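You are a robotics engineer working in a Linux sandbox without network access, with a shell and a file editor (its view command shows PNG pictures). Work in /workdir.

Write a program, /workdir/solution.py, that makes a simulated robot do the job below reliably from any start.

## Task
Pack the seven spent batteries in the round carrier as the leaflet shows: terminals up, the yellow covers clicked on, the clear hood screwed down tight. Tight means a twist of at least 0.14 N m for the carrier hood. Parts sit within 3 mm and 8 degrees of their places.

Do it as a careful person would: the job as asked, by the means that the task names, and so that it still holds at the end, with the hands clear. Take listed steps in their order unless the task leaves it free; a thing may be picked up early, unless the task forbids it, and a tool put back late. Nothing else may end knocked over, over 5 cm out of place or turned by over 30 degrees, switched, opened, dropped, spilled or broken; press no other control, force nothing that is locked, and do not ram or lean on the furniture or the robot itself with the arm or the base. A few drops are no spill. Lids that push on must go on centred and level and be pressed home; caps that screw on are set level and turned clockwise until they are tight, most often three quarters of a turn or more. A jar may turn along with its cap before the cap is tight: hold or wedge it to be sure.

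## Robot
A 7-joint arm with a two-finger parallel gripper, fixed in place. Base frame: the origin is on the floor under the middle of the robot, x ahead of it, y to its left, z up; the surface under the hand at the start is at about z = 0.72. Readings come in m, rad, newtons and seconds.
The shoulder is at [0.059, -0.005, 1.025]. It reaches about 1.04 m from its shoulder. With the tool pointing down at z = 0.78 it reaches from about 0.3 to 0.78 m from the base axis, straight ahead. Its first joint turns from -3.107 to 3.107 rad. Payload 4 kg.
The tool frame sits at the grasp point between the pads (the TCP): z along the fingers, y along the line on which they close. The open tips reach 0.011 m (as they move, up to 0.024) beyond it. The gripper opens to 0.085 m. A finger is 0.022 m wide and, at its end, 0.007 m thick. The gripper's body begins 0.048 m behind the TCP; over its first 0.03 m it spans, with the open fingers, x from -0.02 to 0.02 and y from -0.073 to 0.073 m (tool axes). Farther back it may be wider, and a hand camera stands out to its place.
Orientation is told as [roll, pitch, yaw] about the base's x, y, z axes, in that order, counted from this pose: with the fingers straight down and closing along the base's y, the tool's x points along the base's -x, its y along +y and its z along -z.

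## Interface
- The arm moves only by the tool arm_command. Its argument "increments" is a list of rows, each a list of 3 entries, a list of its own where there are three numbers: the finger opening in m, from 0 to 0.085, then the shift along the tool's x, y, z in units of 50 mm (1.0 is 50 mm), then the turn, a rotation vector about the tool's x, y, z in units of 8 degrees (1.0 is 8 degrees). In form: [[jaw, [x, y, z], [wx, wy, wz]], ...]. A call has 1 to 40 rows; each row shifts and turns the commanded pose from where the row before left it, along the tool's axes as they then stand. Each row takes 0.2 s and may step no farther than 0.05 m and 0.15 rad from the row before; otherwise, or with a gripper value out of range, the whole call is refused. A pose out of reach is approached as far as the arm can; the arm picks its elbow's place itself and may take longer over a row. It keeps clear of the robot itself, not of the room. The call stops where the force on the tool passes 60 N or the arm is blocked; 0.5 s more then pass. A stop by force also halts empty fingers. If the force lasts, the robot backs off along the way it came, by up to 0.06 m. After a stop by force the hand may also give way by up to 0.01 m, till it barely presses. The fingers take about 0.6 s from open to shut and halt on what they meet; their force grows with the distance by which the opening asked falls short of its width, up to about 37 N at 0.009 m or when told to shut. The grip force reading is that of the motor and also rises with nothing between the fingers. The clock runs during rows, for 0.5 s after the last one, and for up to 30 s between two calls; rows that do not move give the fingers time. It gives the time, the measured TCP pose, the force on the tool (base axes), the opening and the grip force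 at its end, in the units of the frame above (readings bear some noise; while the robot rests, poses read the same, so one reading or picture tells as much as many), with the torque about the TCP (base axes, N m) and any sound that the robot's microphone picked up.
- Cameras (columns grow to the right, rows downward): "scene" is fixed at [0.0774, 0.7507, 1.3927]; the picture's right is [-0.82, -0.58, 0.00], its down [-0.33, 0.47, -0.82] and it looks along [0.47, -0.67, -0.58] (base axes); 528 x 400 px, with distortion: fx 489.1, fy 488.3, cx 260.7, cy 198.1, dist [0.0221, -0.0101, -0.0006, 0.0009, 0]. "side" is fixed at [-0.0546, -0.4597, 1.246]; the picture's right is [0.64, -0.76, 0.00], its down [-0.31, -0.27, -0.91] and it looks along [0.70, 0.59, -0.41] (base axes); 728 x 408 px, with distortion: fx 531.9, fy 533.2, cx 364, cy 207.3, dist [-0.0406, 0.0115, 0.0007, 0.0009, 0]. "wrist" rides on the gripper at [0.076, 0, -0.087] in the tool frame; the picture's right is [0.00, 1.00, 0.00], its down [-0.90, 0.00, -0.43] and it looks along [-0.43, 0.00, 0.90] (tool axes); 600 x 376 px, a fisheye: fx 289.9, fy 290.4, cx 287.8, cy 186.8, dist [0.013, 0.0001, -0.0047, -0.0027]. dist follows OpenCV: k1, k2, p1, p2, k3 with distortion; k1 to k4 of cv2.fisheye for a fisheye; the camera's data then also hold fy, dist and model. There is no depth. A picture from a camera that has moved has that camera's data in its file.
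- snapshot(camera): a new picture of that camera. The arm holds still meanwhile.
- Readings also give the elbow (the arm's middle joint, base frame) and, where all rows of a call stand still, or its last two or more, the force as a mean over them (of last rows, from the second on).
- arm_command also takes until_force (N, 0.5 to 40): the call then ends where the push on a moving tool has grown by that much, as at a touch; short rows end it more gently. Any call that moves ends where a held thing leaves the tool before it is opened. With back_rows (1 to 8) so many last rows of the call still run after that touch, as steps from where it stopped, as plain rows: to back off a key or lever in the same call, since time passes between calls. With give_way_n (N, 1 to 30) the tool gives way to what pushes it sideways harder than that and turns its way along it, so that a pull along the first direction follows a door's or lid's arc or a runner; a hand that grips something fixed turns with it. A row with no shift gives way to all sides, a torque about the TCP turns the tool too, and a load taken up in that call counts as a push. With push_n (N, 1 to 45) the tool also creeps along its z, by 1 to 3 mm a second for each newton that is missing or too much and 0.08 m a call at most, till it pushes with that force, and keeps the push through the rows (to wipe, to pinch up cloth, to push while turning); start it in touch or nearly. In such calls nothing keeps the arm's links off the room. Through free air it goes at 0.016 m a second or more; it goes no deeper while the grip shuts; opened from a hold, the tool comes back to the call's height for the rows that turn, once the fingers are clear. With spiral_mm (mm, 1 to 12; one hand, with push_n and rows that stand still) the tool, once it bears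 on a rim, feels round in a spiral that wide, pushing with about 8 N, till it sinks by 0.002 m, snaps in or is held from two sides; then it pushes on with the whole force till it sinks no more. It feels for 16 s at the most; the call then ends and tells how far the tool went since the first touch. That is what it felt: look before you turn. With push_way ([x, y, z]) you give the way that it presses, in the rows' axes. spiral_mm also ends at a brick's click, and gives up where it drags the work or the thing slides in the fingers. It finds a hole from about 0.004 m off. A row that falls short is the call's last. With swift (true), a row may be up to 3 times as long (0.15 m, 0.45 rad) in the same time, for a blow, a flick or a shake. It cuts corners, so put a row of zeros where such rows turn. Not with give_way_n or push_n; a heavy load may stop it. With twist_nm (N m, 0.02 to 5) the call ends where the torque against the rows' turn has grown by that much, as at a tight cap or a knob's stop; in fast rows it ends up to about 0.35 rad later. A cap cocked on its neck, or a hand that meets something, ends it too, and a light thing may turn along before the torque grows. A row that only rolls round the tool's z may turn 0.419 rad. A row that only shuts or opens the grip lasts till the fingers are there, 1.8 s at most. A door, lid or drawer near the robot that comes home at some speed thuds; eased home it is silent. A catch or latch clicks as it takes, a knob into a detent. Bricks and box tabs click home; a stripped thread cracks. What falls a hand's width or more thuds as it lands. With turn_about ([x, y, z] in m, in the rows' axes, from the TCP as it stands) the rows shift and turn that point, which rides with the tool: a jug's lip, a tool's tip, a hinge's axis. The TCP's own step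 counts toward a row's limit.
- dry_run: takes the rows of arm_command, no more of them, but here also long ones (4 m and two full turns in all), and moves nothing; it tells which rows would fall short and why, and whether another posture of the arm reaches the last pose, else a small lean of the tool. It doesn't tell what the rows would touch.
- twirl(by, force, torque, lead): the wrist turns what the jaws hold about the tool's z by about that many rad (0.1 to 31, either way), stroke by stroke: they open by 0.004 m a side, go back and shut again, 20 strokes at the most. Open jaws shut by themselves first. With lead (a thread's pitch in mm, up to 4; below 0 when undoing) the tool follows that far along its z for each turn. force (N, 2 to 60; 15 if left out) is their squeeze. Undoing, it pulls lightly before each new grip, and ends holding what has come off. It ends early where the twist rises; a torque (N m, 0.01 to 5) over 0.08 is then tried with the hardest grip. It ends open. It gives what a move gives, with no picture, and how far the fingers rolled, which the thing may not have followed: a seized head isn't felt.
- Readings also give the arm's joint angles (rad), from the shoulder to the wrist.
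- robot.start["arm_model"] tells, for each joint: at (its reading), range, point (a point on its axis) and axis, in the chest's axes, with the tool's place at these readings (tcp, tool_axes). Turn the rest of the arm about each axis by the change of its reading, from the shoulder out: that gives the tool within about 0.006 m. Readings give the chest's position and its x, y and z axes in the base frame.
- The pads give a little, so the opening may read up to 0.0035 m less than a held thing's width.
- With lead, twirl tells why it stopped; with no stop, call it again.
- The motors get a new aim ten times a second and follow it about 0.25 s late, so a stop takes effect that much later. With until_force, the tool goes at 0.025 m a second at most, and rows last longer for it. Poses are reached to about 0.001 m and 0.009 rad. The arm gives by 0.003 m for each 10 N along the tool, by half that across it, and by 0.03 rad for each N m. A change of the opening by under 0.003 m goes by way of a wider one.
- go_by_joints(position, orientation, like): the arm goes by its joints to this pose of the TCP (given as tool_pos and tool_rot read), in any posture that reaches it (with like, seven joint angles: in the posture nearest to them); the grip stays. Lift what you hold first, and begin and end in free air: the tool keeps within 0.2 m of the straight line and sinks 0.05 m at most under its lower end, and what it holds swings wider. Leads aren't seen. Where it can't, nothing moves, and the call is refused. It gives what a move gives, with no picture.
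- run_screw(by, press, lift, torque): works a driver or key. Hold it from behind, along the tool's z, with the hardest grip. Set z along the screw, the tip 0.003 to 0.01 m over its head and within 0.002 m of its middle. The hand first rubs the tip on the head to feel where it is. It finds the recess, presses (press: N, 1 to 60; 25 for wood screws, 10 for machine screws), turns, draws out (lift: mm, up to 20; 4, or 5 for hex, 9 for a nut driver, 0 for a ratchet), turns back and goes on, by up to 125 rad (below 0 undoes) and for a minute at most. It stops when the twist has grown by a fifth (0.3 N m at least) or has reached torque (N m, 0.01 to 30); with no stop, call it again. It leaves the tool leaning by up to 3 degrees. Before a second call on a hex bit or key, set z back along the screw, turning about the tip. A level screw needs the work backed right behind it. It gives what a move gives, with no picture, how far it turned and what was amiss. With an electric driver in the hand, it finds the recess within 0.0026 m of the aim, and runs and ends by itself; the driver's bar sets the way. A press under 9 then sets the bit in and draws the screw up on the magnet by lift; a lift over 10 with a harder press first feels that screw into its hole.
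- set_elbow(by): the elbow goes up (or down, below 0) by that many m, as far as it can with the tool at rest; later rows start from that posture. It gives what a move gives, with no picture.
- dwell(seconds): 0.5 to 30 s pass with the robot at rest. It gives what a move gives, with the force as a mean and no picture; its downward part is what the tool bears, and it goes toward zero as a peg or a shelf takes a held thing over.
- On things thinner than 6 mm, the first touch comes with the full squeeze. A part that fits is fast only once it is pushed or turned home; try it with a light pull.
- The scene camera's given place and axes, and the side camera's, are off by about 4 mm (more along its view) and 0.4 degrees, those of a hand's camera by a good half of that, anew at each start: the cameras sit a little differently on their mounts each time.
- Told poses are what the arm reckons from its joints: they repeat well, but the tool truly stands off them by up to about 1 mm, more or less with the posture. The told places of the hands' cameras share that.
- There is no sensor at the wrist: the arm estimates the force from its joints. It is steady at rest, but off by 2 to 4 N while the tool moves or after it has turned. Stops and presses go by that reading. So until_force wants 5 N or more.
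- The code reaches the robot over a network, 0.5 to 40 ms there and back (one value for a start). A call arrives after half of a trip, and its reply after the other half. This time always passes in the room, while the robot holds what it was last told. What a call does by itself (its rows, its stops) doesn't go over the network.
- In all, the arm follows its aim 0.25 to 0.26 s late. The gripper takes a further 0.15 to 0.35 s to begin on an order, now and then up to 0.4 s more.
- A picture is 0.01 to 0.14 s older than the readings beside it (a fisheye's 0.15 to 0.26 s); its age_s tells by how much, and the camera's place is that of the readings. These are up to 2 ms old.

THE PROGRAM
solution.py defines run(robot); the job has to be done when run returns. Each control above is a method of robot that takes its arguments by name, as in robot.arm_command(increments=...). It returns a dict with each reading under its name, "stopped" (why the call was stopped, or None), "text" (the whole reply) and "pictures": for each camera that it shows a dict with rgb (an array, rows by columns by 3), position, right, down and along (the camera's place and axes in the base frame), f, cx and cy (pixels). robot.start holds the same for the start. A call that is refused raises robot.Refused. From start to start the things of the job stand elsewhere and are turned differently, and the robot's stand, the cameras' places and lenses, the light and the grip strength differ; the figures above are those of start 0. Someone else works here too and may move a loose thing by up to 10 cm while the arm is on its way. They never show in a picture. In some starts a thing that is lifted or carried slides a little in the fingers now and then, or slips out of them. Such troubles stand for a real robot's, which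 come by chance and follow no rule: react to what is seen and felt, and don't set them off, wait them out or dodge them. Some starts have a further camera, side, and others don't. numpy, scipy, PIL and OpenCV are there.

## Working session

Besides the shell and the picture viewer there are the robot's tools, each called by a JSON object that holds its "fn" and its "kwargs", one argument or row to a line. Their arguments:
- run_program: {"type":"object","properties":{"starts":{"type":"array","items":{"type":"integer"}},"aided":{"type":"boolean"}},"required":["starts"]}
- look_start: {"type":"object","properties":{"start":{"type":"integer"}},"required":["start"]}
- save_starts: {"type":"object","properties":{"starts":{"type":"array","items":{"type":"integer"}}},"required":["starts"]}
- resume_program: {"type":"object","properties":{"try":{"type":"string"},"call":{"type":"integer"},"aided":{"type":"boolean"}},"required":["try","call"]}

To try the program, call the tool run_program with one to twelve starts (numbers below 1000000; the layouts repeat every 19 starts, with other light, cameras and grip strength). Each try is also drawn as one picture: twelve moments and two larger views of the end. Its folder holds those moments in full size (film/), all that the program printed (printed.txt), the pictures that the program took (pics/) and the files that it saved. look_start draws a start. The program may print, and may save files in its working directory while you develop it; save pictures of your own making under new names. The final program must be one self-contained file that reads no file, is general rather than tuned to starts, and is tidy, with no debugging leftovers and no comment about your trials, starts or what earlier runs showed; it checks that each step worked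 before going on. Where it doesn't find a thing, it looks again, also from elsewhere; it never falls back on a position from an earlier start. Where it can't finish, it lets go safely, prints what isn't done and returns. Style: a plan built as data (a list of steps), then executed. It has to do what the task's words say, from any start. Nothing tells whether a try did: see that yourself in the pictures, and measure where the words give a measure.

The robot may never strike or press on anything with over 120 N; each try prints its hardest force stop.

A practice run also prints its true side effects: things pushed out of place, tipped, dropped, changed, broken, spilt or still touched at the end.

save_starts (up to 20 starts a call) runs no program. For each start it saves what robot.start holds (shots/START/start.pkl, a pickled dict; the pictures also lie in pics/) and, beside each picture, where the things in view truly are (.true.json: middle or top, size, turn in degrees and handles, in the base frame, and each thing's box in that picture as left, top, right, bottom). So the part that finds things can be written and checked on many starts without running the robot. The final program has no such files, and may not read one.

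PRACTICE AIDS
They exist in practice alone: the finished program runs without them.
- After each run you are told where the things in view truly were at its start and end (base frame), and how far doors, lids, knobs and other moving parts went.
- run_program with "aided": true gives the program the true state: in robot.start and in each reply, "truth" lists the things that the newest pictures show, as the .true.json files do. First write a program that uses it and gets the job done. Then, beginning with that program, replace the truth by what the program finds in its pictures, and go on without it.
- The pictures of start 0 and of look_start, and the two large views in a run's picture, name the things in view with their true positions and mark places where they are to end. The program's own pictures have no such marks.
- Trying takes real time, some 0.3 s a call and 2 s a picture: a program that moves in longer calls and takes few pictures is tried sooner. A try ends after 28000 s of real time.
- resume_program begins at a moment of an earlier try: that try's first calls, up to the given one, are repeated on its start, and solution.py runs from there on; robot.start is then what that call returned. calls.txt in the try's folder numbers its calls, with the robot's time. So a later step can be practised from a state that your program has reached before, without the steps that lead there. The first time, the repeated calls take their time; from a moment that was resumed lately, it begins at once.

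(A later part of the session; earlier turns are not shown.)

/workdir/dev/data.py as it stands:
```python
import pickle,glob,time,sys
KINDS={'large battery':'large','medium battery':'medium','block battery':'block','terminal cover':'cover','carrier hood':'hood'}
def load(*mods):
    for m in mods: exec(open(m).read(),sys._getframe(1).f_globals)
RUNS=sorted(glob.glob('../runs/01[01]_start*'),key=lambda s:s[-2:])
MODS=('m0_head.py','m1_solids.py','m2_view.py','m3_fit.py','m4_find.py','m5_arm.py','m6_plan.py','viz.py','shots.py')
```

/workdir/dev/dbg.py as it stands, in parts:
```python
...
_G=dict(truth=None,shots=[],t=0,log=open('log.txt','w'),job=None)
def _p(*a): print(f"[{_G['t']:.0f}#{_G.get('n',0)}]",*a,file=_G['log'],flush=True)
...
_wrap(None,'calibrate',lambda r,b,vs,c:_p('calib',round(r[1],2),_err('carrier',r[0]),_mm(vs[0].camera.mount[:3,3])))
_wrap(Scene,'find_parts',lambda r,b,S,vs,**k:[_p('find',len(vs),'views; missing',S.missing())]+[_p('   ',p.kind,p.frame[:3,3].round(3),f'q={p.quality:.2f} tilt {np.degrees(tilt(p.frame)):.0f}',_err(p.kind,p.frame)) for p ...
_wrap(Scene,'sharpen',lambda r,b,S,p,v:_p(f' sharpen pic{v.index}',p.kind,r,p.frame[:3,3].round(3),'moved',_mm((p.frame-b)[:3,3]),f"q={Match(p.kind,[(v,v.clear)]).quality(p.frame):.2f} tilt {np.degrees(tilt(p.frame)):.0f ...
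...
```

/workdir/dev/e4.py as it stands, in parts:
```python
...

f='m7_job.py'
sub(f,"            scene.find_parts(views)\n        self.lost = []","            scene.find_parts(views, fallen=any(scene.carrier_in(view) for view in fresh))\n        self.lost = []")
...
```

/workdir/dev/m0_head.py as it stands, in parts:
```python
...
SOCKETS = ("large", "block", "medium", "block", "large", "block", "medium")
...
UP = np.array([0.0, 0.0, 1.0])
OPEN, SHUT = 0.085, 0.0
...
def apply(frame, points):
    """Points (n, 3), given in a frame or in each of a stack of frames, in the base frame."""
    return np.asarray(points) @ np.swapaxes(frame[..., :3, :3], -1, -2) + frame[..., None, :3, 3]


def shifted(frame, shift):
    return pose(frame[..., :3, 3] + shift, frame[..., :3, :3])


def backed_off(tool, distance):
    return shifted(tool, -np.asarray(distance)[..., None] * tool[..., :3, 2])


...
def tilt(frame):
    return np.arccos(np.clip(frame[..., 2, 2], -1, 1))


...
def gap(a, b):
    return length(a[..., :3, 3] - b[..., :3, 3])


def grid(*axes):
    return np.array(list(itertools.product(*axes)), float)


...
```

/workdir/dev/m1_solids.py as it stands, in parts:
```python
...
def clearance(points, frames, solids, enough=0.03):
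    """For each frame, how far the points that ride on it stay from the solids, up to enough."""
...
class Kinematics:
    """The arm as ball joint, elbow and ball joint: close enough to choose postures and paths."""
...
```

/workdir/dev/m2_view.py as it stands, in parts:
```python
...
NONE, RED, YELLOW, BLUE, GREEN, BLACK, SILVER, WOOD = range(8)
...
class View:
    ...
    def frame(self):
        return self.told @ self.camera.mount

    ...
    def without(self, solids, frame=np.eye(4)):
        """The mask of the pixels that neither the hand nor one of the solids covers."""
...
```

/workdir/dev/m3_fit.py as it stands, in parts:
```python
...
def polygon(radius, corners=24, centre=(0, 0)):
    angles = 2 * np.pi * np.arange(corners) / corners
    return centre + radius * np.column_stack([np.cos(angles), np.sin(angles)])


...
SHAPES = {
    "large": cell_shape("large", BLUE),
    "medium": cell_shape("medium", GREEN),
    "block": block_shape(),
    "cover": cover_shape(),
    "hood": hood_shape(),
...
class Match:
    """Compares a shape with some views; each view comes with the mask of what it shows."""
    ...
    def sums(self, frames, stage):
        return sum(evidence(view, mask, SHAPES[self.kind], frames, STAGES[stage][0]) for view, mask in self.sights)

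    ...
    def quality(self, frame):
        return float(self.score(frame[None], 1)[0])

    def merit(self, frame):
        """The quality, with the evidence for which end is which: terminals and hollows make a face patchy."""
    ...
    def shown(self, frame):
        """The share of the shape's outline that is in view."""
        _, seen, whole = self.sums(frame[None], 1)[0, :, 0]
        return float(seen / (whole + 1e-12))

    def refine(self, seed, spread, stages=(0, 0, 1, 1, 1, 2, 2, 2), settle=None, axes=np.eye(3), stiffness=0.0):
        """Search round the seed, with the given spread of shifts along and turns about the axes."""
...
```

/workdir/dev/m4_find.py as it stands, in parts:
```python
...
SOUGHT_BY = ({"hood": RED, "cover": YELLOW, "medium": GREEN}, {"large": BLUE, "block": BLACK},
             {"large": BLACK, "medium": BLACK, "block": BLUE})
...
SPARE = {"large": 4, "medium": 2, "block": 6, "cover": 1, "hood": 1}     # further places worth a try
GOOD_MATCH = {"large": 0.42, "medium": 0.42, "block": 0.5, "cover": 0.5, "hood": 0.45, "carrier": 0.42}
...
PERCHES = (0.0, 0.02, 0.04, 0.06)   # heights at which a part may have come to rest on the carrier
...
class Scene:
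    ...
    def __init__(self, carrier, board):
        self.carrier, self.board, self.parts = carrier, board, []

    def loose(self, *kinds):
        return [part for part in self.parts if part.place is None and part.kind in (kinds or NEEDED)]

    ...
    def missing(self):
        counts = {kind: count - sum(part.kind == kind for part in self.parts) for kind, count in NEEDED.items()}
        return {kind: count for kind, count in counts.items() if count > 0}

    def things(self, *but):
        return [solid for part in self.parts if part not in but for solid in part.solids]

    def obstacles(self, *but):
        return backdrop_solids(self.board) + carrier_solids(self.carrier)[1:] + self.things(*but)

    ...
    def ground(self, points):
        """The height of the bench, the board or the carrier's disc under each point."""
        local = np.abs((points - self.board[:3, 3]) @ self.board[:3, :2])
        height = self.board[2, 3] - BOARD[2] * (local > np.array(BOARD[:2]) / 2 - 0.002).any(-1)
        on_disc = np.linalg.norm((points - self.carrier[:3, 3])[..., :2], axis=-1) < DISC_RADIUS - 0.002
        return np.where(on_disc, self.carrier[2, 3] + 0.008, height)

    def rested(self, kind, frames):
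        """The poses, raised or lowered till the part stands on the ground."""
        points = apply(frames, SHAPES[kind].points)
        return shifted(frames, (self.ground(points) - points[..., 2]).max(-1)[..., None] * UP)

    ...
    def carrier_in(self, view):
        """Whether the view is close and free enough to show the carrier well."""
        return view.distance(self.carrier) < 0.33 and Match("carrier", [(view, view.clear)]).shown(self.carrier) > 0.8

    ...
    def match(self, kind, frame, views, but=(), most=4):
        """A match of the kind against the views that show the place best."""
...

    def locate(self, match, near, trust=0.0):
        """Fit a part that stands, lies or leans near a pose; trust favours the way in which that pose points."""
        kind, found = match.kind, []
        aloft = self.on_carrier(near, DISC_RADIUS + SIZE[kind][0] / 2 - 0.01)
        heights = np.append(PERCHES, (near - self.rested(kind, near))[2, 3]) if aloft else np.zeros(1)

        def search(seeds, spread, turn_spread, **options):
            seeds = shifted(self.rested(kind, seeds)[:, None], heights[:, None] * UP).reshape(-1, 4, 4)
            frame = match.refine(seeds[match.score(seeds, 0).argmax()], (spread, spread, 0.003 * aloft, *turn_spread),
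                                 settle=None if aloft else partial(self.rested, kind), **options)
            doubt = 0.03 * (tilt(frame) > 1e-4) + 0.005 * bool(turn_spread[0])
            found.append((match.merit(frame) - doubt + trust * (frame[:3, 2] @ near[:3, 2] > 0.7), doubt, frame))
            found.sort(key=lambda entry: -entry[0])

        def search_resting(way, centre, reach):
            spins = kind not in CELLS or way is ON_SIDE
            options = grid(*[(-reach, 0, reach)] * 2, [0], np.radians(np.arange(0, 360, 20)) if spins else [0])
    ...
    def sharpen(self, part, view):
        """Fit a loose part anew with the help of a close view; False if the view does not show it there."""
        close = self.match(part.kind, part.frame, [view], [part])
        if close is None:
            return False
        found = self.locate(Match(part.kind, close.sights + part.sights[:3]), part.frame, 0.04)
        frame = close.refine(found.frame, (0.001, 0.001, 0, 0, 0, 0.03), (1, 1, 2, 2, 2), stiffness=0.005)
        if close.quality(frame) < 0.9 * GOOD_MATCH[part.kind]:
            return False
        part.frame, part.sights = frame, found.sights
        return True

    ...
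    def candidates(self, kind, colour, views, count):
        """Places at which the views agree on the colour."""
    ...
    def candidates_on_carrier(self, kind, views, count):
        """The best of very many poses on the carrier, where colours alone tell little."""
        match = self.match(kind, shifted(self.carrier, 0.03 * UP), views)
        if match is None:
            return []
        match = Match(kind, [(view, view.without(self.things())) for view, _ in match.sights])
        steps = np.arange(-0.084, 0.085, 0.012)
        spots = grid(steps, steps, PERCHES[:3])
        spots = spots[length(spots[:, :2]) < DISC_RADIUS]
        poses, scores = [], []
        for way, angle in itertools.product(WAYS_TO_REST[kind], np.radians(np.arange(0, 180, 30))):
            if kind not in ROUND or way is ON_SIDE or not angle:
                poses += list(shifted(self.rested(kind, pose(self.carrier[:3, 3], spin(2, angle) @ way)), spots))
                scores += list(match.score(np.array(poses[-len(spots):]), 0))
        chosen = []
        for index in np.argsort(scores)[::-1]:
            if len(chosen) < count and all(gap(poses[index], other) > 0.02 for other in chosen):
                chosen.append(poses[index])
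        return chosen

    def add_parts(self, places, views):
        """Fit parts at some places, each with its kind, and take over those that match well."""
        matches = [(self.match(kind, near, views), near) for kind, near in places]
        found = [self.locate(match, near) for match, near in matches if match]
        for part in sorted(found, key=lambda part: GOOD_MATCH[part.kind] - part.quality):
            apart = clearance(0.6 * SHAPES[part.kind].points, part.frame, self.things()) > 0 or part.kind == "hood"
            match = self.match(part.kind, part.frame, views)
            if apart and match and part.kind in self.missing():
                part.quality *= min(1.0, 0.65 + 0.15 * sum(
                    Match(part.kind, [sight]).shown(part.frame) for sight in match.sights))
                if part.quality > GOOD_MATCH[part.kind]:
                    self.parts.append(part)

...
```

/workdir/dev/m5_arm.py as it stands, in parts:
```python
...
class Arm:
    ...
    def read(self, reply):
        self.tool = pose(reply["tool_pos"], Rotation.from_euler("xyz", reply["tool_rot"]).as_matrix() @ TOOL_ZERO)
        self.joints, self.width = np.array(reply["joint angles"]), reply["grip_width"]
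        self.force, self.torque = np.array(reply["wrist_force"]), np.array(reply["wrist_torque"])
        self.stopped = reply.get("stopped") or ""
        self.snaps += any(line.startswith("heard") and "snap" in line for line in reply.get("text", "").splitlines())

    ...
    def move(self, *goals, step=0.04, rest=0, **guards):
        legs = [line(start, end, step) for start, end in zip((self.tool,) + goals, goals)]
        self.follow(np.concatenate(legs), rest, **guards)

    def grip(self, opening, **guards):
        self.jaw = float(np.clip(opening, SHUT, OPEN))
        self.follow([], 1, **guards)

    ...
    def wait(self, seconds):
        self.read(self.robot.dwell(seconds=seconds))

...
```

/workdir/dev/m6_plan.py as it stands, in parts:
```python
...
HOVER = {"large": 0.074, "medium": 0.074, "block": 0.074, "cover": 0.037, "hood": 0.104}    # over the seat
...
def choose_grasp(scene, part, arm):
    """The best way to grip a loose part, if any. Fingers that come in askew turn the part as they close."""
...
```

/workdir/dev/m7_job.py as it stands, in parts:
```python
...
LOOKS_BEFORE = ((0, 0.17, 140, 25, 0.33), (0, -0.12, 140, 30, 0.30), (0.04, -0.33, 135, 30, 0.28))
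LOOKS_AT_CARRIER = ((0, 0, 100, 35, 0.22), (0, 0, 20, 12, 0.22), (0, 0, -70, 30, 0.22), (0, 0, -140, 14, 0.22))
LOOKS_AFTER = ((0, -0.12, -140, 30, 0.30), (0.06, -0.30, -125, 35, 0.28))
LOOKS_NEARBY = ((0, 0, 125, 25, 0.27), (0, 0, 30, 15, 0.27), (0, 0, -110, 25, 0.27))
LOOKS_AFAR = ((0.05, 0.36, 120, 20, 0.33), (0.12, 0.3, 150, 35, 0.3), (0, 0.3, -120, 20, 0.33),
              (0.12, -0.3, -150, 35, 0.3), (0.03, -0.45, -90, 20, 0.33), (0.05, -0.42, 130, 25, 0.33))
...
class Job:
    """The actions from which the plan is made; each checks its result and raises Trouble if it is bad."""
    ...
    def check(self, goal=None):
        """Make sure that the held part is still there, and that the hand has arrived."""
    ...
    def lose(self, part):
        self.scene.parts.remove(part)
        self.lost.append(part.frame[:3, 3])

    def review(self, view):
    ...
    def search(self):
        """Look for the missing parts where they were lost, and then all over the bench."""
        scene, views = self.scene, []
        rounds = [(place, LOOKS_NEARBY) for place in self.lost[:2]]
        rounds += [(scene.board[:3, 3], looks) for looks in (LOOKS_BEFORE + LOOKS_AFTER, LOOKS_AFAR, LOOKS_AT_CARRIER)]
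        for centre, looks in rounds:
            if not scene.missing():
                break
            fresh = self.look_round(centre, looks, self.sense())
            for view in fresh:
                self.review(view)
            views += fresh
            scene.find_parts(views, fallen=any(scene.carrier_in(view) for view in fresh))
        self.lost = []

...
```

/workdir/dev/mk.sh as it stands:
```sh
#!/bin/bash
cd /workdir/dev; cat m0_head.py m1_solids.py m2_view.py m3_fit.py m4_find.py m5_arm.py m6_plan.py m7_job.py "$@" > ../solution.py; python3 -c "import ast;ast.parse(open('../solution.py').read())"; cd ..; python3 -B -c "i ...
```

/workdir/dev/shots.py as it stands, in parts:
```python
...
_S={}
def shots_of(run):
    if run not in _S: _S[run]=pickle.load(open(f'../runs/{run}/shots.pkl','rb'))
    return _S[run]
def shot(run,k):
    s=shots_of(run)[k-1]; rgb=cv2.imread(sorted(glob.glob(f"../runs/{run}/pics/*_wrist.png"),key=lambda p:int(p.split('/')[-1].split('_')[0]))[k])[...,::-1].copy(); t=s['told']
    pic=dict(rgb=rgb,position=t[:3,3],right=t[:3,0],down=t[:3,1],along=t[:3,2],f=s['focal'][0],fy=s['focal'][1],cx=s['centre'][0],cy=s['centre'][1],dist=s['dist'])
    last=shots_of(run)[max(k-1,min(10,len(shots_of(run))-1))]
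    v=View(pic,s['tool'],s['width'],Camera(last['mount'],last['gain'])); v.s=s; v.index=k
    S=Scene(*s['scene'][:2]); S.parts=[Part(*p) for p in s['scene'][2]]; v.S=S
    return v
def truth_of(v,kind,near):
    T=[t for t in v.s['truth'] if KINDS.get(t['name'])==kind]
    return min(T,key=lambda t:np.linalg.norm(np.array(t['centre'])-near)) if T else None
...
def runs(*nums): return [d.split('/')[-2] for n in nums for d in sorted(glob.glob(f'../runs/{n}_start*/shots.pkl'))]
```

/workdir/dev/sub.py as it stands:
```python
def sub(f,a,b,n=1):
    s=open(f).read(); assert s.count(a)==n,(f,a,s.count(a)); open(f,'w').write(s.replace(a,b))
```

View /workdir/v/a.png

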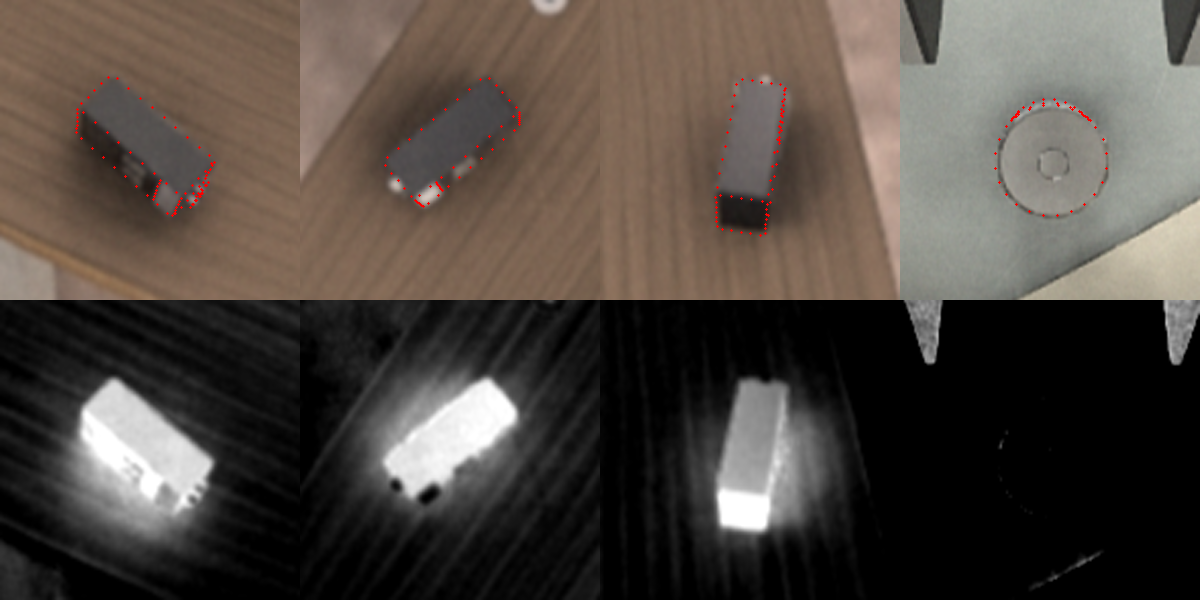

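```bash
cd /workdir/dev; export OMP_NUM_THREADS=1 OPENBLAS_NUM_THREADS=1; cat t11.py; cat > t29.py <<'E'
from data import *
load(*MODS)
def prom(m,frame,stage=1):
    fr=np.concatenate([frame[None],shifted(frame, np.column_stack([polygon(0.008, 12), np.zeros(12)]))])
    s=m.sums(fr,stage)[0]; e=s[0]/(s[1]+1e-9)
    return e[0],e[0]/max(np.median(e[1:]),.02)
R=runs('013','014','015')[int(sys.argv[1])::2]; out=[]
for run in R:
    SH=shots_of(run)
    # survey: every candidate, true or false
    vs=[shot(run,k) for k in range(1,10)]; cam=shot(run,11).camera
    for v in vs: v.camera=cam
    S0=shot(run,11).S; T=[t for s in SH[:9] for t in s['truth'] if t['name'] in KINDS]
    first=[k for k,s in enumerate(SH,1) if s['by']=='pick'][0]; S=shot(run,first).S
    for kind,col in (('large',BLUE),('block',BLACK),('medium',BLACK),('large',BLACK),('cover',YELLOW)):
        for near in S.candidates(kind,col,vs,3):
            near=S.rested(kind,near); m=S.match(kind,near,vs)
            if m:
                p=S.locate(m,near)
                if clearance(0.6 * SHAPES[kind].points, p.frame, S.things()) > 0: out.append(('false',run,kind,p.quality,*prom(m,p.frame),p.frame[:3,3].round(3)))
    for p in S.parts:
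        m=S.match(p.kind,p.frame,vs,[p])
        if m: out.append(('true',run,p.kind,m.quality(p.frame),*prom(m,p.frame),p.frame[:3,3].round(3)))
    for k,s in list(enumerate(SH,1)):
        if s['by']=='pick' and k%2:
            v=shot(run,k); L=v.S.loose()
            if not L: continue
            p=min(L,key=lambda p:gap(p.frame,backed_off(v.tool,-0.075))); t=truth_of(v,p.kind,p.frame[:3,3])
            if p.kind=='hood' or t is None or np.linalg.norm(t['centre']-p.frame[:3,3])>.004: continue
            m=v.S.match(p.kind,p.frame,[v],[p])
            if not m: continue
            f=m.refine(p.frame,(0.001, 0.001, 0, 0, 0, 0.03), (1, 1, 2, 2, 2), stiffness=0.005); out.append(('close',run,p.kind,m.quality(f),*prom(m,f),k))
            g=v.S.rested(p.kind,shifted(p.frame,np.append(polygon(.045,7)[k%7],0))); m=v.S.match(p.kind,g,[v])
            if m and clearance(SHAPES[p.kind].points,g,v.S.things())>.008:
                f=v.S.locate(m,g,.04).frame; out.append(('empty',run,p.kind,m.quality(f),*prom(m,f),k))
    _S.clear()
pickle.dump(out,open(f'prom{sys.argv[1]}.pkl','wb'))
E
python t29.py 0 & python t29.py 1; wait; cat > t30.py <<'E'
import pickle,numpy as np
np.set_printoptions(linewidth=200,suppress=True,precision=2)
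O=sum([pickle.load(open(f'prom{i}.pkl','rb')) for i in (0,1)],[])
for tag in ('true','false','close','empty'):
    for kind in ('large','medium','block','cover','hood'):
        A=[o for o in O if o[0]==tag and o[2]==kind]
        if not A: continue
        a=np.array([o[3:6] for o in A]); good=tag in('true','close')
        print(tag,kind,len(a),'q',np.percentile(a[:,0],[0,10,50,90,100]),'edge',np.percentile(a[:,1],[0,10,50,90,100]),'prom',np.percentile(a[:,2],[0,10,50,90,100]))
        for o in sorted(A,key=lambda o:o[3]*(1 if good else -1))[:2]: print('      ',o[1],np.array(o[3:6]),o[6])
E
python t30.py
```

```text
from data import *
load('m0_head.py','m1_solids.py','m2_view.py','m3_fit.py','m4_find.py','m5_arm.py','m6_plan.py')
from multiprocessing import Pool
cv2.setNumThreads(1)
cal=pickle.load(open('cal.pkl','rb'))
def one(r):
    D=pickle.load(open(r+'/shots.pkl','rb')); cam=Camera(); V=[View(s['pic'],s['tool'],s['width'],cam) for s in D['shots']]
    cam.mount,cam.gain,car,bo=cal[r]
    S=Scene(car,bo); S.find_parts(V[1:10])
    print(r[-2:],S.missing(),[round(min(np.linalg.norm(p.frame[:3,3]-.041*(p.kind=='hood')*p.frame[:3,2]-t['centre']) for p in S.parts if p.kind==KINDS[t['name']])*1000) for t in D['things']],[p.kind for p in S.parts if tilt(p.frame)>2])
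    return r,(car,bo,[(p.kind,p.frame,p.quality) for p in S.parts])
if __name__=='__main__':
    pickle.dump(dict(Pool(2).map(one,RUNS)),open('found.pkl','wb'))
true large 42 q [0.46 0.55 0.63 0.71 0.81] edge [0.48 0.59 0.68 0.74 0.83] prom [2.62 2.97 3.9  4.53 4.77]
       014_start46 [0.46 0.48 2.79] [0.7  0.24 0.75]
       014_start44 [0.52 0.69 3.98] [ 0.67 -0.16  0.76]
true medium 42 q [0.59 0.61 0.68 0.76 0.78] edge [0.55 0.64 0.71 0.75 0.78] prom [2.71 3.25 3.95 4.98 5.57]
       015_start73 [0.59 0.65 4.46] [ 0.59 -0.01  0.75]
       013_start0 [0.6  0.69 4.81] [ 0.65 -0.09  0.75]
true block 63 q [0.57 0.61 0.68 0.72 0.79] edge [0.61 0.67 0.77 0.85 0.88] prom [2.29 2.83 3.35 4.45 6.14]
       015_start73 [0.57 0.68 2.29] [ 0.53 -0.2   0.73]
       015_start73 [0.58 0.61 2.77] [ 0.46 -0.    0.74]
true cover 63 q [0.63 0.73 0.78 0.82 0.86] edge [0.64 0.68 0.76 0.83 0.87] prom [2.59 3.02 4.04 5.03 6.79]
       015_start73 [0.63 0.69 3.07] [ 0.77 -0.12  0.73]
       014_start42 [0.69 0.74 3.7 ] [ 0.9  -0.19  0.73]
true hood 21 q [0.67 0.68 0.74 0.83 0.89] edge [0.62 0.64 0.71 0.79 0.87] prom [1.9  2.05 2.53 4.53 4.7 ]
       013_start21 [0.67 0.64 2.53] [0.69 0.29 0.82]
       015_start68 [0.68 0.69 2.06] [0.51 0.43 0.82]
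false large 83 q [0.03 0.13 0.18 0.31 0.38] edge [0.08 0.14 0.23 0.41 0.74] prom [1.28 1.53 2.55 4.46 9.46]
       014_start45 [0.38 0.48 9.46] [0.68 0.45 0.74]
       014_start45 [0.35 0.74 3.06] [0.93 0.53 0.75]
false medium 30 q [0.11 0.13 0.24 0.38 0.43] edge [0.12 0.21 0.33 0.48 0.54] prom [ 1.19  1.68  2.75  5.52 20.26]
       015_start69 [0.43 0.45 3.15] [0.99 0.58 0.74]
       015_start73 [0.4  0.49 5.34] [0.66 0.45 0.74]
false block 37 q [0.17 0.22 0.31 0.43 0.54] edge [0.18 0.23 0.42 0.5  0.72] prom [ 1.23  1.52  3.21  4.76 11.  ]
       014_start45 [ 0.54  0.72 11.  ] [0.69 0.48 0.73]
       015_start69 [0.5  0.53 1.88] [0.95 0.49 0.74]
close large 30 q [0.38 0.56 0.66 0.78 0.83] edge [0.31 0.59 0.71 0.77 0.84] prom [3.   3.24 4.21 4.96 6.1 ]
       015_start68 [0.38 0.31 4.12] 13
       013_start1 [0.39 0.32 4.68] 13
close medium 32 q [0.53 0.56 0.72 0.82 0.85] edge [0.57 0.59 0.74 0.82 0.84] prom [2.46 3.46 4.6  5.47 7.02]
       015_start66 [0.53 0.66 5.85] 23
       014_start41 [0.53 0.76 7.02] 19
close block 28 q [0.57 0.61 0.71 0.81 0.85] edge [0.54 0.62 0.74 0.92 0.93] prom [2.55 2.88 4.05 5.45 5.88]
       014_start45 [0.57 0.54 2.65] 31
       015_start68 [0.58 0.6  3.79] 31
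close cover 40 q [0.82 0.84 0.88 0.91 0.93] edge [0.79 0.82 0.88 0.95 0.96] prom [2.87 3.63 4.2  4.8  5.51]
       013_start0 [0.82 0.79 4.09] 43
       015_start75 [0.83 0.8  4.4 ] 41
empty large 25 q [0.11 0.21 0.37 0.79 0.81] edge [0.1  0.18 0.36 0.82 0.98] prom [ 1.63  2.03  3.26  6.73 16.29]
       014_start52 [0.81 0.79 4.84] 13
       015_start74 [0.8  0.85 4.4 ] 15
empty medium 26 q [0.04 0.05 0.3  0.6  0.75] edge [0.06 0.08 0.26 0.59 0.94] prom [1.88 2.24 3.77 6.22 7.31]
       014_start44 [0.75 0.81 4.11] 29
       013_start21 [0.65 0.61 4.56] 21
empty block 27 q [0.16 0.23 0.57 0.72 0.8 ] edge [0.27 0.31 0.72 0.92 0.95] prom [ 1.62  2.11  4.24 42.74 47.57]
       014_start42 [0.8  0.92 4.  ] 35
       014_start46 [ 0.73  0.95 47.57] 33
empty cover 34 q [0.08 0.14 0.25 0.91 0.93] edge [0.13 0.23 0.41 0.94 0.96] prom [ 1.74  2.29  3.79  5.39 12.38]
       013_start1 [0.93 0.95 4.02] 33
       014_start44 [0.92 0.96 4.72] 55
```

```bash
cd /workdir/dev; export OMP_NUM_THREADS=1 OPENBLAS_NUM_THREADS=1; cat > e5.py <<'E'
from sub import sub
f='m4_find.py'
sub(f,"""        self.carrier, self.board, self.parts = carrier, board, []
""","""        self.carrier, self.board, self.parts = carrier, board, []
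        self.doubted = []           # poses at which a part was thought to be, but was not
""")
sub(f,"""    def locate(self, match, near, trust=0.0):
        \"\"\"Fit a part that stands, lies or leans near a pose; trust favours the way in which that pose points.\"\"\"
        kind, found = match.kind, []
""","""    def propped(self, kind, frame, but):
        \"\"\"Whether a part in this pose has anything to lean on.\"\"\"
        points = apply(frame, SHAPES[kind].points)
        return np.ptp(self.ground(points)) > 0 or clearance(points, np.eye(4), self.obstacles(but)) < 0.003

    def locate(self, match, near, known=None):
        \"\"\"Fit a part that stands, lies or leans near a pose; a known part most likely still points as it did.\"\"\"
        kind, found = match.kind, []
""")
sub(f,"""            doubt = 0.03 * (tilt(frame) > 1e-4) + 0.005 * bool(turn_spread[0])
            found.append((match.merit(frame) - doubt + trust * (frame[:3, 2] @ near[:3, 2] > 0.7), doubt, frame))
""","""            doubt = 0.03 * (tilt(frame) > 1e-4)
            if turn_spread[0]:
                doubt += 0.005 if aloft or self.propped(kind, frame, known) else 0.12
            trust = 0.04 * bool(known and frame[:3, 2] @ near[:3, 2] > 0.98)
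            found.append((match.merit(frame) - doubt + trust, doubt, frame))
""")
sub(f,"close.sights + part.sights[:3]), part.frame, 0.04)","close.sights + part.sights[:3]), part.frame, part)")
sub(f,"if close.quality(frame) < 0.9 * GOOD_MATCH[part.kind]:","if close.quality(frame) < 0.8 * GOOD_MATCH[part.kind]:")
sub(f,"""        match = Match(kind, [(view, view.without(self.things())) for view, _ in match.sights])
        steps = np.arange(-0.084, 0.085, 0.012)
        spots = grid(steps, steps, PERCHES[:3])
""","""        match = Match(kind, [(view, view.without(self.rivals(kind))) for view, _ in match.sights])
        steps = np.arange(-0.084, 0.085, 0.012)
        spots = grid(steps, steps, PERCHES)
""")
sub(f,"""    def obstacles(self, *but):""","""    def rivals(self, kind):
        \"\"\"The solids of the known parts that might be taken for one of this kind.\"\"\"
        kinds = SOCKETS if kind in SOCKETS else (kind,)
        return self.things(*(part for part in self.parts if part.kind not in kinds))

    def obstacles(self, *but):""")
s=open(f).read(); i=s.index("    def add_parts(")
s=s[:i]+'''    def add_parts(self, places, views, strictness):
        """Fit parts at some places, each with its kind, and take over those that match well."""
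        matches = [(self.match(kind, near, views), near) for kind, near in places]
        found = [self.locate(match, near) for match, near in matches if match]
        for part in found:
            part.quality -= 0.06 * sum(gap(part.frame, frame) < 0.01 for frame in self.doubted)
        for part in sorted(found, key=lambda part: GOOD_MATCH[part.kind] - part.quality):
            apart = clearance(0.6 * SHAPES[part.kind].points, part.frame, self.rivals(part.kind)) > 0
            match = self.match(part.kind, part.frame, views)
            if apart and match and part.kind in self.missing():
                part.quality *= min(1.0, 0.65 + 0.15 * sum(
                    Match(part.kind, [sight]).shown(part.frame) for sight in match.sights))
                if part.quality > strictness * GOOD_MATCH[part.kind]:
                    self.parts.append(part)

    def find_parts(self, views, strictness=1.0, fallen=False):
        """Look in the views for the parts whose places are not known; fallen ones may lie on the carrier."""
        for colours in SOUGHT_BY:
            places = [(kind, self.rested(kind, near)) for kind, count in self.missing().items() if kind in colours
                      for near in self.candidates(kind, colours[kind], views, count + SPARE[kind])]
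            if fallen:
                places += [(kind, near) for kind in self.missing() if kind in colours
                           for near in self.candidates_on_carrier(kind, views, 4)]
            self.add_parts(places, views, strictness)
'''
open(f,'w').write(s)
f='m7_job.py'
sub(f,"""        self.lost.append(part.frame[:3, 3])
""","""        self.scene.doubted.append(part.frame)
        self.lost.append(part.frame[:3, 3])
""")
sub(f,"""        rounds = [(place, LOOKS_NEARBY) for place in self.lost[:2]]
        rounds += [(scene.board[:3, 3], looks) for looks in (LOOKS_BEFORE + LOOKS_AFTER, LOOKS_AFAR, LOOKS_AT_CARRIER)]
        for centre, looks in rounds:
""","""        rounds = [(place, LOOKS_NEARBY, 0.85) for place in self.lost[:2]] + [
            (scene.board[:3, 3], LOOKS_BEFORE + LOOKS_AFTER, 1.0),
            (scene.board[:3, 3], LOOKS_AFAR, 1.0),
            (scene.carrier[:3, 3], LOOKS_AT_CARRIER, 0.8)]
        for centre, looks, strictness in rounds:
""")
sub(f,"scene.find_parts(views, fallen=any(","scene.find_parts(views, strictness, fallen=any(")
sub('dbg.py',"lambda r,b,S,vs,**k:[_p('find'","lambda r,b,S,vs,*a,**k:[_p('find'")
sub('dbg.py',"lambda S,vs,**k:list(S.parts)","lambda S,vs,*a,**k:list(S.parts)")
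E
python e5.py; cat > t31.py <<'E'
from data import *
load(*MODS)
class A: kinematics=Kinematics(pickle.load(open(glob.glob('../shots/*/start.pkl')[0],'rb'))); joints=np.array([0,.7,0,1.3,0,1.1,0])
for run,ks in (('015_start74',(45,46,47)),('015_start67',(31,32,33)),('014_start50',(26,27,28))):
    vs=[shot(run,k) for k in ks]; S=vs[0].S; t0=time.time(); print(run,S.missing(),[S.carrier_in(v) for v in vs])
    S.find_parts(vs,.85,any(S.carrier_in(v) for v in vs)); p=S.parts[-1]; t=truth_of(vs[0],p.kind,p.frame[:3,3])
    print(S.missing(),p.kind,((p.frame[:3,3]-t['centre'])*1000).round(1),np.degrees(tilt(p.frame)).round(),t['tilt'],round(p.quality,2),round(time.time()-t0,1))
    g=choose_grasp(S,p,A); print(' grasp',g.cost,g.detours,g.width,g.opening,g.tool is not None and np.degrees(tilt(g.tool)))
for k in (30,33):
    v=shot('015_start73',k); p=min(v.S.loose('medium'),key=lambda p:gap(p.frame,v.tool)); print(v.S.sharpen(p,v),np.degrees(tilt(p.frame)),p.frame[:3,3]-truth_of(v,'medium',p.frame[:3,3])['centre'])
E
python t31.py
```

```text
015_start74 {'cover': 1} [True, True, True]
{} cover [ 0.4  0.5 -0.1] 38.0 39 0.87 5.3
 grasp 5.4361503662792865 1 0.031 0.049 157.40117230805294
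015_start67 {'block': 1} [np.False_, np.False_, np.False_]
{} block [-0.5  1.3 -0.2] 90.0 90 0.45 4.1
 grasp 4.683156814847944 1 0.0175 0.036 149.99999999999997
014_start50 {'medium': 1} [True, True, True]
{} medium [-0.3  1.  -0.6] 168.0 167 0.79 7.6
 grasp 13.459210383557908 2 0.0254 0.043 165.92245108248173
True 0.0 [ 0.00101978  0.00050095 -0.00021595]
True 0.0 [ 0.00131172  0.00012404 -0.00021595]
```

```bash
cd /workdir/dev; export OMP_NUM_THREADS=1; cat drops.py; for r in 012 013 014 015; do python drops.py $r; done; grep -h -B3 "slipped out" ../runs/01[345]_start*/log.txt | grep -v "carrier pic" | cut -c1-110 | head -90
```

```text
import re,sys,glob,numpy as np
for d in sorted(glob.glob(f'../runs/{sys.argv[1]}_start*')):
    try: L=open(d+'/log.txt').read().split('\n')
    except: continue
    for i,l in enumerate(L):
        m=re.search(r'the (\w+) slipped',l)
        if not m: continue
        s=next((x for x in L[i:] if 'SEARCH' in x),''); lost=eval(s[s.index('[['):])[0] if '[[' in s else None
        p=[x for x in L[:i] if 'sharpen' in x][-1]; p=np.array(re.search(r'True \[([^\]]*)\]',p).group(1).split(),float)
        f=next((x for x in L[i:] if re.search(r'\]\s+'+m.group(1)+r' \[',x)),None)
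        if f: q=np.array(re.search(r' \[([^\]]*)\]',f).group(1).split(),float); t=f.split('tilt')[1]
        print(d[-7:],m.group(1),'from',p,'hand at',lost,'->',(q,t,'dist',round(np.linalg.norm((q-p)[:2]),3)) if f else None)
_start0 hood from [0.595 0.42  0.82 ] hand at [0.605, 0.08, 0.958] -> (array([0.581, 0.083, 0.843]), ' 20', 'dist', np.float64(0.337))
_start1 large from [ 0.78  -0.197  0.751] hand at [0.776, -0.194, 0.856] -> (array([ 0.537, -0.1  ,  0.76 ]), ' 2', 'dist', np.float64(0.262))
start34 block from [ 0.646 -0.193  0.753] hand at [0.646, -0.193, 0.783] -> (array([ 0.645, -0.186,  0.753]), ' 0', 'dist', np.float64(0.007))
start34 block from [ 0.644 -0.186  0.753] hand at [0.644, -0.186, 0.783] -> (array([ 0.643, -0.174,  0.753]), ' 0', 'dist', np.float64(0.012))
_start0 medium from [ 0.601 -0.162  0.745] hand at [0.6, -0.161, 0.775] -> (array([ 0.567, -0.155,  0.733]), ' 88', 'dist', np.float64(0.035))
start42 medium from [ 0.595 -0.16   0.754] hand at [0.595, -0.16, 0.784] -> (array([ 0.596, -0.162,  0.754]), ' 0', 'dist', np.float64(0.002))
start42 block from [ 0.625 -0.18   0.753] hand at [0.625, -0.18, 0.783] -> (array([ 0.624, -0.181,  0.753]), ' 0', 'dist', np.float64(0.001))
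start42 block from [ 0.814 -0.28   0.744] hand at [0.625, -0.18, 0.804] -> (array([ 0.635, -0.184,  0.753]), ' 0', 'dist', np.float64(0.203))
start44 medium from [ 0.564 -0.248  0.745] hand at [0.607, 0.046, 0.873] -> (array([ 0.588, -0.088,  0.755]), ' 4', 'dist', np.float64(0.162))
start44 medium from [ 0.59  -0.319  0.745] hand at [0.663, 0.007, 0.832] -> (array([ 0.628, -0.152,  0.754]), ' 0', 'dist', np.float64(0.171))
start45 cover from [ 0.684 -0.001  0.737] hand at [0.632, 0.059, 0.815] -> (array([0.672, 0.012, 0.737]), ' 0', 'dist', np.float64(0.018))
start46 medium from [0.468 0.043 0.754] hand at [0.389, 0.164, 0.885] -> (array([0.444, 0.078, 0.754]), ' 0', 'dist', np.float64(0.042))
start46 block from [0.668 0.147 0.744] hand at [0.669, 0.148, 0.774] -> (array([0.686, 0.148, 0.744]), ' 0', 'dist', np.float64(0.018))
start47 block from [ 0.654 -0.104  0.753] hand at [0.663, 0.014, 0.857] -> (array([ 0.659, -0.078,  0.753]), ' 0', 'dist', np.float64(0.026))
start47 cover from [0.462 0.04  0.729] hand at [0.505, 0.075, 0.792] -> None
start50 medium from [0.762 0.025 0.754] hand at [0.72, 0.086, 0.838] -> (array([0.702, 0.134, 0.762]), ' 168', 'dist', np.float64(0.124))
start51 large from [ 0.624 -0.086  0.76 ] hand at [0.651, 0.107, 0.828] -> (array([0.647, 0.014, 0.76 ]), ' 0', 'dist', np.float64(0.103))
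start51 block from [0.463 0.006 0.745] hand at [0.554, 0.086, 0.876] -> (array([0.504, 0.033, 0.754]), ' 0', 'dist', np.float64(0.049))
start52 block from [ 0.778 -0.045  0.733] hand at [0.778, -0.044, 0.764] -> (array([ 0.778, -0.045,  0.733]), ' 90', 'dist', np.float64(0.0))
start52 block from [ 0.515 -0.111  0.735] hand at [0.586, -0.027, 0.783] -> (array([ 0.559, -0.065,  0.739]), ' 86', 'dist', np.float64(0.064))
start67 medium from [ 0.644 -0.233  0.745] hand at [0.644, -0.233, 0.775] -> (array([ 0.645, -0.238,  0.745]), ' 0 err(0.2 0.3 -0.1) ', 'dist', np.float64(0.005))
start67 block from [ 0.59  -0.282  0.744] hand at [0.591, -0.283, 0.774] -> (array([ 0.747, -0.275,  0.744]), ' 0 err(-0.4 0.3 -0.0) ', 'dist', np.float64(0.157))
start67 block from [ 0.747 -0.275  0.744] hand at [0.702, -0.161, 0.874] -> (array([ 0.747, -0.275,  0.744]), ' 0 err(-0.4 0.3 -0.0) ', 'dist', np.float64(0.0))
start74 cover from [ 0.51  -0.097  0.728] hand at [0.623, 0.075, 0.8] -> None
[136#68]   seated pic18 True q=0.67 err(-0.5 -1.1 -0.5) tilt 0/0
[136#68] PACK medium 6
[139#70]  sharpen pic19 medium True [ 0.601 -0.162  0.745] moved (0.3 0.3 0.0) q=0.74 tilt 0 err(-0.2 -0.7 -0.
[146#74] TROUBLE the medium slipped out of the fingers
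--
[128#52]   seated pic15 True q=0.71 err(-0.3 0.1 -0.5) tilt 0/0
[128#52] PACK medium 2
[131#54]  sharpen pic16 medium True [ 0.595 -0.16   0.754] moved (-0.1 -0.3 0.0) q=0.65 tilt 0 err(-0.3 -0.5 -
[141#58] TROUBLE the medium slipped out of the fingers
--
[287#127]      arm_  z=0.7767 F=[0.5, -2.3, 0.4] Tz=0.19 w=0.0175 ff=25.8 stopped in row 6: the force on the t
[287#127]   lowered short=0.2 lateral (-0.1 -0.2)
[292#131]  sharpen pic31 block True [ 0.625 -0.18   0.753] moved (0.6 0.1 -0.1) q=0.80 tilt 0 err(0.0 -0.4 -0.
[300#135] TROUBLE the block slipped out of the fingers
--
[387#169]  picked d1 cost 3.8 w=0.0262 tooltilt 30
[387#169]  put_down
[395#171]      go_b  z=0.826 F=[-2.4, 0.1, -0.8] Tz=-0.02 w=0.0 ff=20.4 the held thing left the tool; the comm
[395#171] TROUBLE the block slipped out of the fingers
--
[160#75]  sharpen pic18 medium True [ 0.564 -0.248  0.745] moved (-0.2 0.2 0.0) q=0.76 tilt 0 err(-0.0 -1.3 -0
[169#79]  picked d0 cost 0.0 w=0.0255 tooltilt 0
[173#80]      arm_  z=0.8988 F=[0.3, 3.1, 2.6] Tz=0.03 w=0.0 ff=31.9 heard: thud stopped in row 14: the held t
[173#80] TROUBLE the medium slipped out of the fingers
--
[272#123]  sharpen pic29 medium True [ 0.59  -0.319  0.745] moved (0.5 -0.2 0.0) q=0.75 tilt 0 err(0.6 -1.3 -0
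[284#127]  picked d0 cost 0.0 w=0.0255 tooltilt 0
[287#128]      arm_  z=0.8586 F=[0.9, 2.9, -1.2] Tz=-0.31 w=0.0 ff=29.2 stopped in row 11: the held thing left
[287#128] TROUBLE the medium slipped out of the fingers
--
[433#203]  sharpen pic40 cover True [ 0.684 -0.001  0.737] moved (-1.5 -1.5 0.0) q=0.85 tilt 0 err(-0.0 0.2 -0
[442#207]  picked d0 cost 0.0 w=0.0223 tooltilt 0
[444#208]      arm_  z=0.8344 F=[-0.7, 1.5, 0.5] Tz=-0.16 w=0.0 ff=26.1 stopped in row 8: the held thing left 
[444#208] TROUBLE the cover slipped out of the fingers
--
[154#74]  sharpen pic18 medium True [0.468 0.043 0.754] moved (-0.4 0.6 0.0) q=0.74 tilt 0 err(-0.2 1.2 0.1) t
[164#78]  picked d0 cost 0.0 w=0.0253 tooltilt 0
[167#79]      arm_  z=0.9112 F=[-0.2, 1.9, -1.3] Tz=-0.01 w=0.0 ff=29.0 heard: thud stopped in row 11: the hel
[167#79] TROUBLE the medium slipped out of the fingers
--
[388#184]      arm_  z=0.7663 F=[0.9, -0.1, 0.1] Tz=-0.02 w=0.0264 ff=37.8 stopped in row 6: the force on the 
[388#184]   lowered short=0.1 lateral (0.8 0.4)
[401#190]  sharpen pic38 block True [0.668 0.147 0.744] moved (-0.3 0.3 -0.1) q=0.80 tilt 0 err(-0.7 1.1 0.1) 
[409#194] TROUBLE the block slipped out of the fingers
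--
[203#105]  sharpen pic24 block True [ 0.654 -0.104  0.753] moved (-0.4 -0.4 0.0) q=0.81 tilt 0 err(0.1 -0.1 0.
[214#109]  picked d0 cost 0.0 w=0.0177 tooltilt 0
[218#111]      go_b  z=0.8828 F=[-0.4, 1.7, -1.1] Tz=0.13 w=0.0 ff=22.8 heard: thud the held thing left the to
[218#111] TROUBLE the block slipped out of the fingers
--
[433#212]  sharpen pic43 cover True [0.462 0.04  0.729] moved (0.0 0.5 0.0) q=0.89 tilt 0 err(1.0 0.3 0.6) til
[442#216]  picked d0 cost 2.0 w=0.0224 tooltilt 0
[443#217]      arm_  z=0.8202 F=[-0.9, 0.1, 0.7] Tz=-0.03 w=0.0 ff=20.7 heard: thud stopped in row 5: the held
[443#217] TROUBLE the cover slipped out of the fingers
--
[218#103]  sharpen pic25 medium True [0.762 0.025 0.754] moved (-0.0 0.1 0.0) q=0.64 tilt 0 err(-1.0 1.3 -0.2)
[228#107]  picked d0 cost 0.0 w=0.0252 tooltilt 0
[230#108]      arm_  z=0.8635 F=[0.0, -3.4, -0.9] Tz=0.01 w=0.0 ff=19.7 stopped in row 6: the held thing left 
[230#108] TROUBLE the medium slipped out of the fingers
--
[35#24]  sharpen pic10 large True [ 0.624 -0.086  0.76 ] moved (0.4 -0.6 0.0) q=0.58 tilt 0 err(0.3 -1.1 0.2) 
[45#28]  picked d0 cost 0.0 w=0.0327 tooltilt 0
[49#29]      go_b  z=0.8524 F=[-0.8, -1.3, 2.0] Tz=0.11 w=0.0 ff=32.7 the held thing left the tool; the comman
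[49#29] TROUBLE the large slipped out of the fingers
--
[223#107]  sharpen pic26 block True [0.463 0.006 0.745] moved (-0.6 -0.5 0.0) q=0.71 tilt 0 err(-0.0 -0.5 0.5)
[232#111]  picked d0 cost 0.1 w=0.0175 tooltilt 0
[237#113]      go_b  z=0.9004 F=[0.1, -2.5, 1.0] Tz=0.25 w=0.0 ff=32.6 the held thing left the tool; the comma
[237#113] TROUBLE the block slipped out of the fingers
--
[243#119]   seated pic27 True q=0.53 err(-0.6 -0.7 1.0) tilt 0/0 dyaw 1
[243#119] PACK block 5
[253#123]  sharpen pic28 block True [ 0.778 -0.045  0.733] moved (-0.3 -0.6 0.0) q=0.66 tilt 90 err(0.2 -0.8 0
[263#127] TROUBLE the block slipped out of the fingers
--
[484#215]  picked d1 cost 5.4 w=0.0176 tooltilt 33
[484#215]  put_down
[490#217]      go_b  z=0.807 F=[-0.3, -1.2, 1.9] Tz=-0.29 w=0.0 ff=27.5 the held thing left the tool; the comm
[490#217] TROUBLE the block slipped out of the fingers
--
[177#89]   seated pic19 True q=0.67 err(-1.2 0.2 -0.6) tilt 0/0
[177#89] PACK medium 2
[180#91]  sharpen pic20 medium True [ 0.644 -0.233  0.745] moved (-0.0 1.2 0.0) q=0.84 tilt 0 err(-0.7 0.7 -0.
[187#95] TROUBLE the medium slipped out of the fingers
--
[264#138]   seated pic29 True q=0.63 err(-1.4 0.3 -0.8) tilt 0/0
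[264#138] PACK block 1
[267#140]  sharpen pic30 block True [ 0.59  -0.282  0.744] moved (-0.0 0.9 0.0) q=0.80 tilt 0 err(-0.8 -0.1 -0
[274#144] TROUBLE the block slipped out of the fingers
--
```

```bash
cd /workdir/dev; cat > stress.py <<'E'

# practice only: let go of parts over the carrier, to exercise the recovery
ATTEMPTS=5
_R=np.random.default_rng(); _G['drops']=0
_offer=Job.offer
def _dropping(s,target,height):
    v=_offer(s,target,height)
    k=s.held.kind
    if height==HOVER[k] and _G.get('last')!=len([p for p in s.scene.parts if p.place]) and _R.random()<{'hood':.6,'cover':.4,'block':.25}.get(k,.2):
        _G['last']=len([p for p in s.scene.parts if p.place])
        a=_R.uniform(0,6.28); r=_R.choice([0,.006,.012,.02,.035]); lift=.03*(r>.01)*(k!='hood')
        s.arm.move(shifted(s.arm.tool,np.array([0,0,lift])),shifted(s.arm.tool,np.array([r*np.cos(a),r*np.sin(a),lift])),rest=1)
        _p('DROP',k,r); s.arm.grip(s.arm.width+.012); s.arm.wait(.6); s.rise_=s.arm.move(shifted(s.arm.tool,.02*UP)); s.arm.grip(SHUT); s.check()
    return v
Job.offer=_dropping
E
./mk.sh dbg.py stress.py
```

```text
(no output)
```

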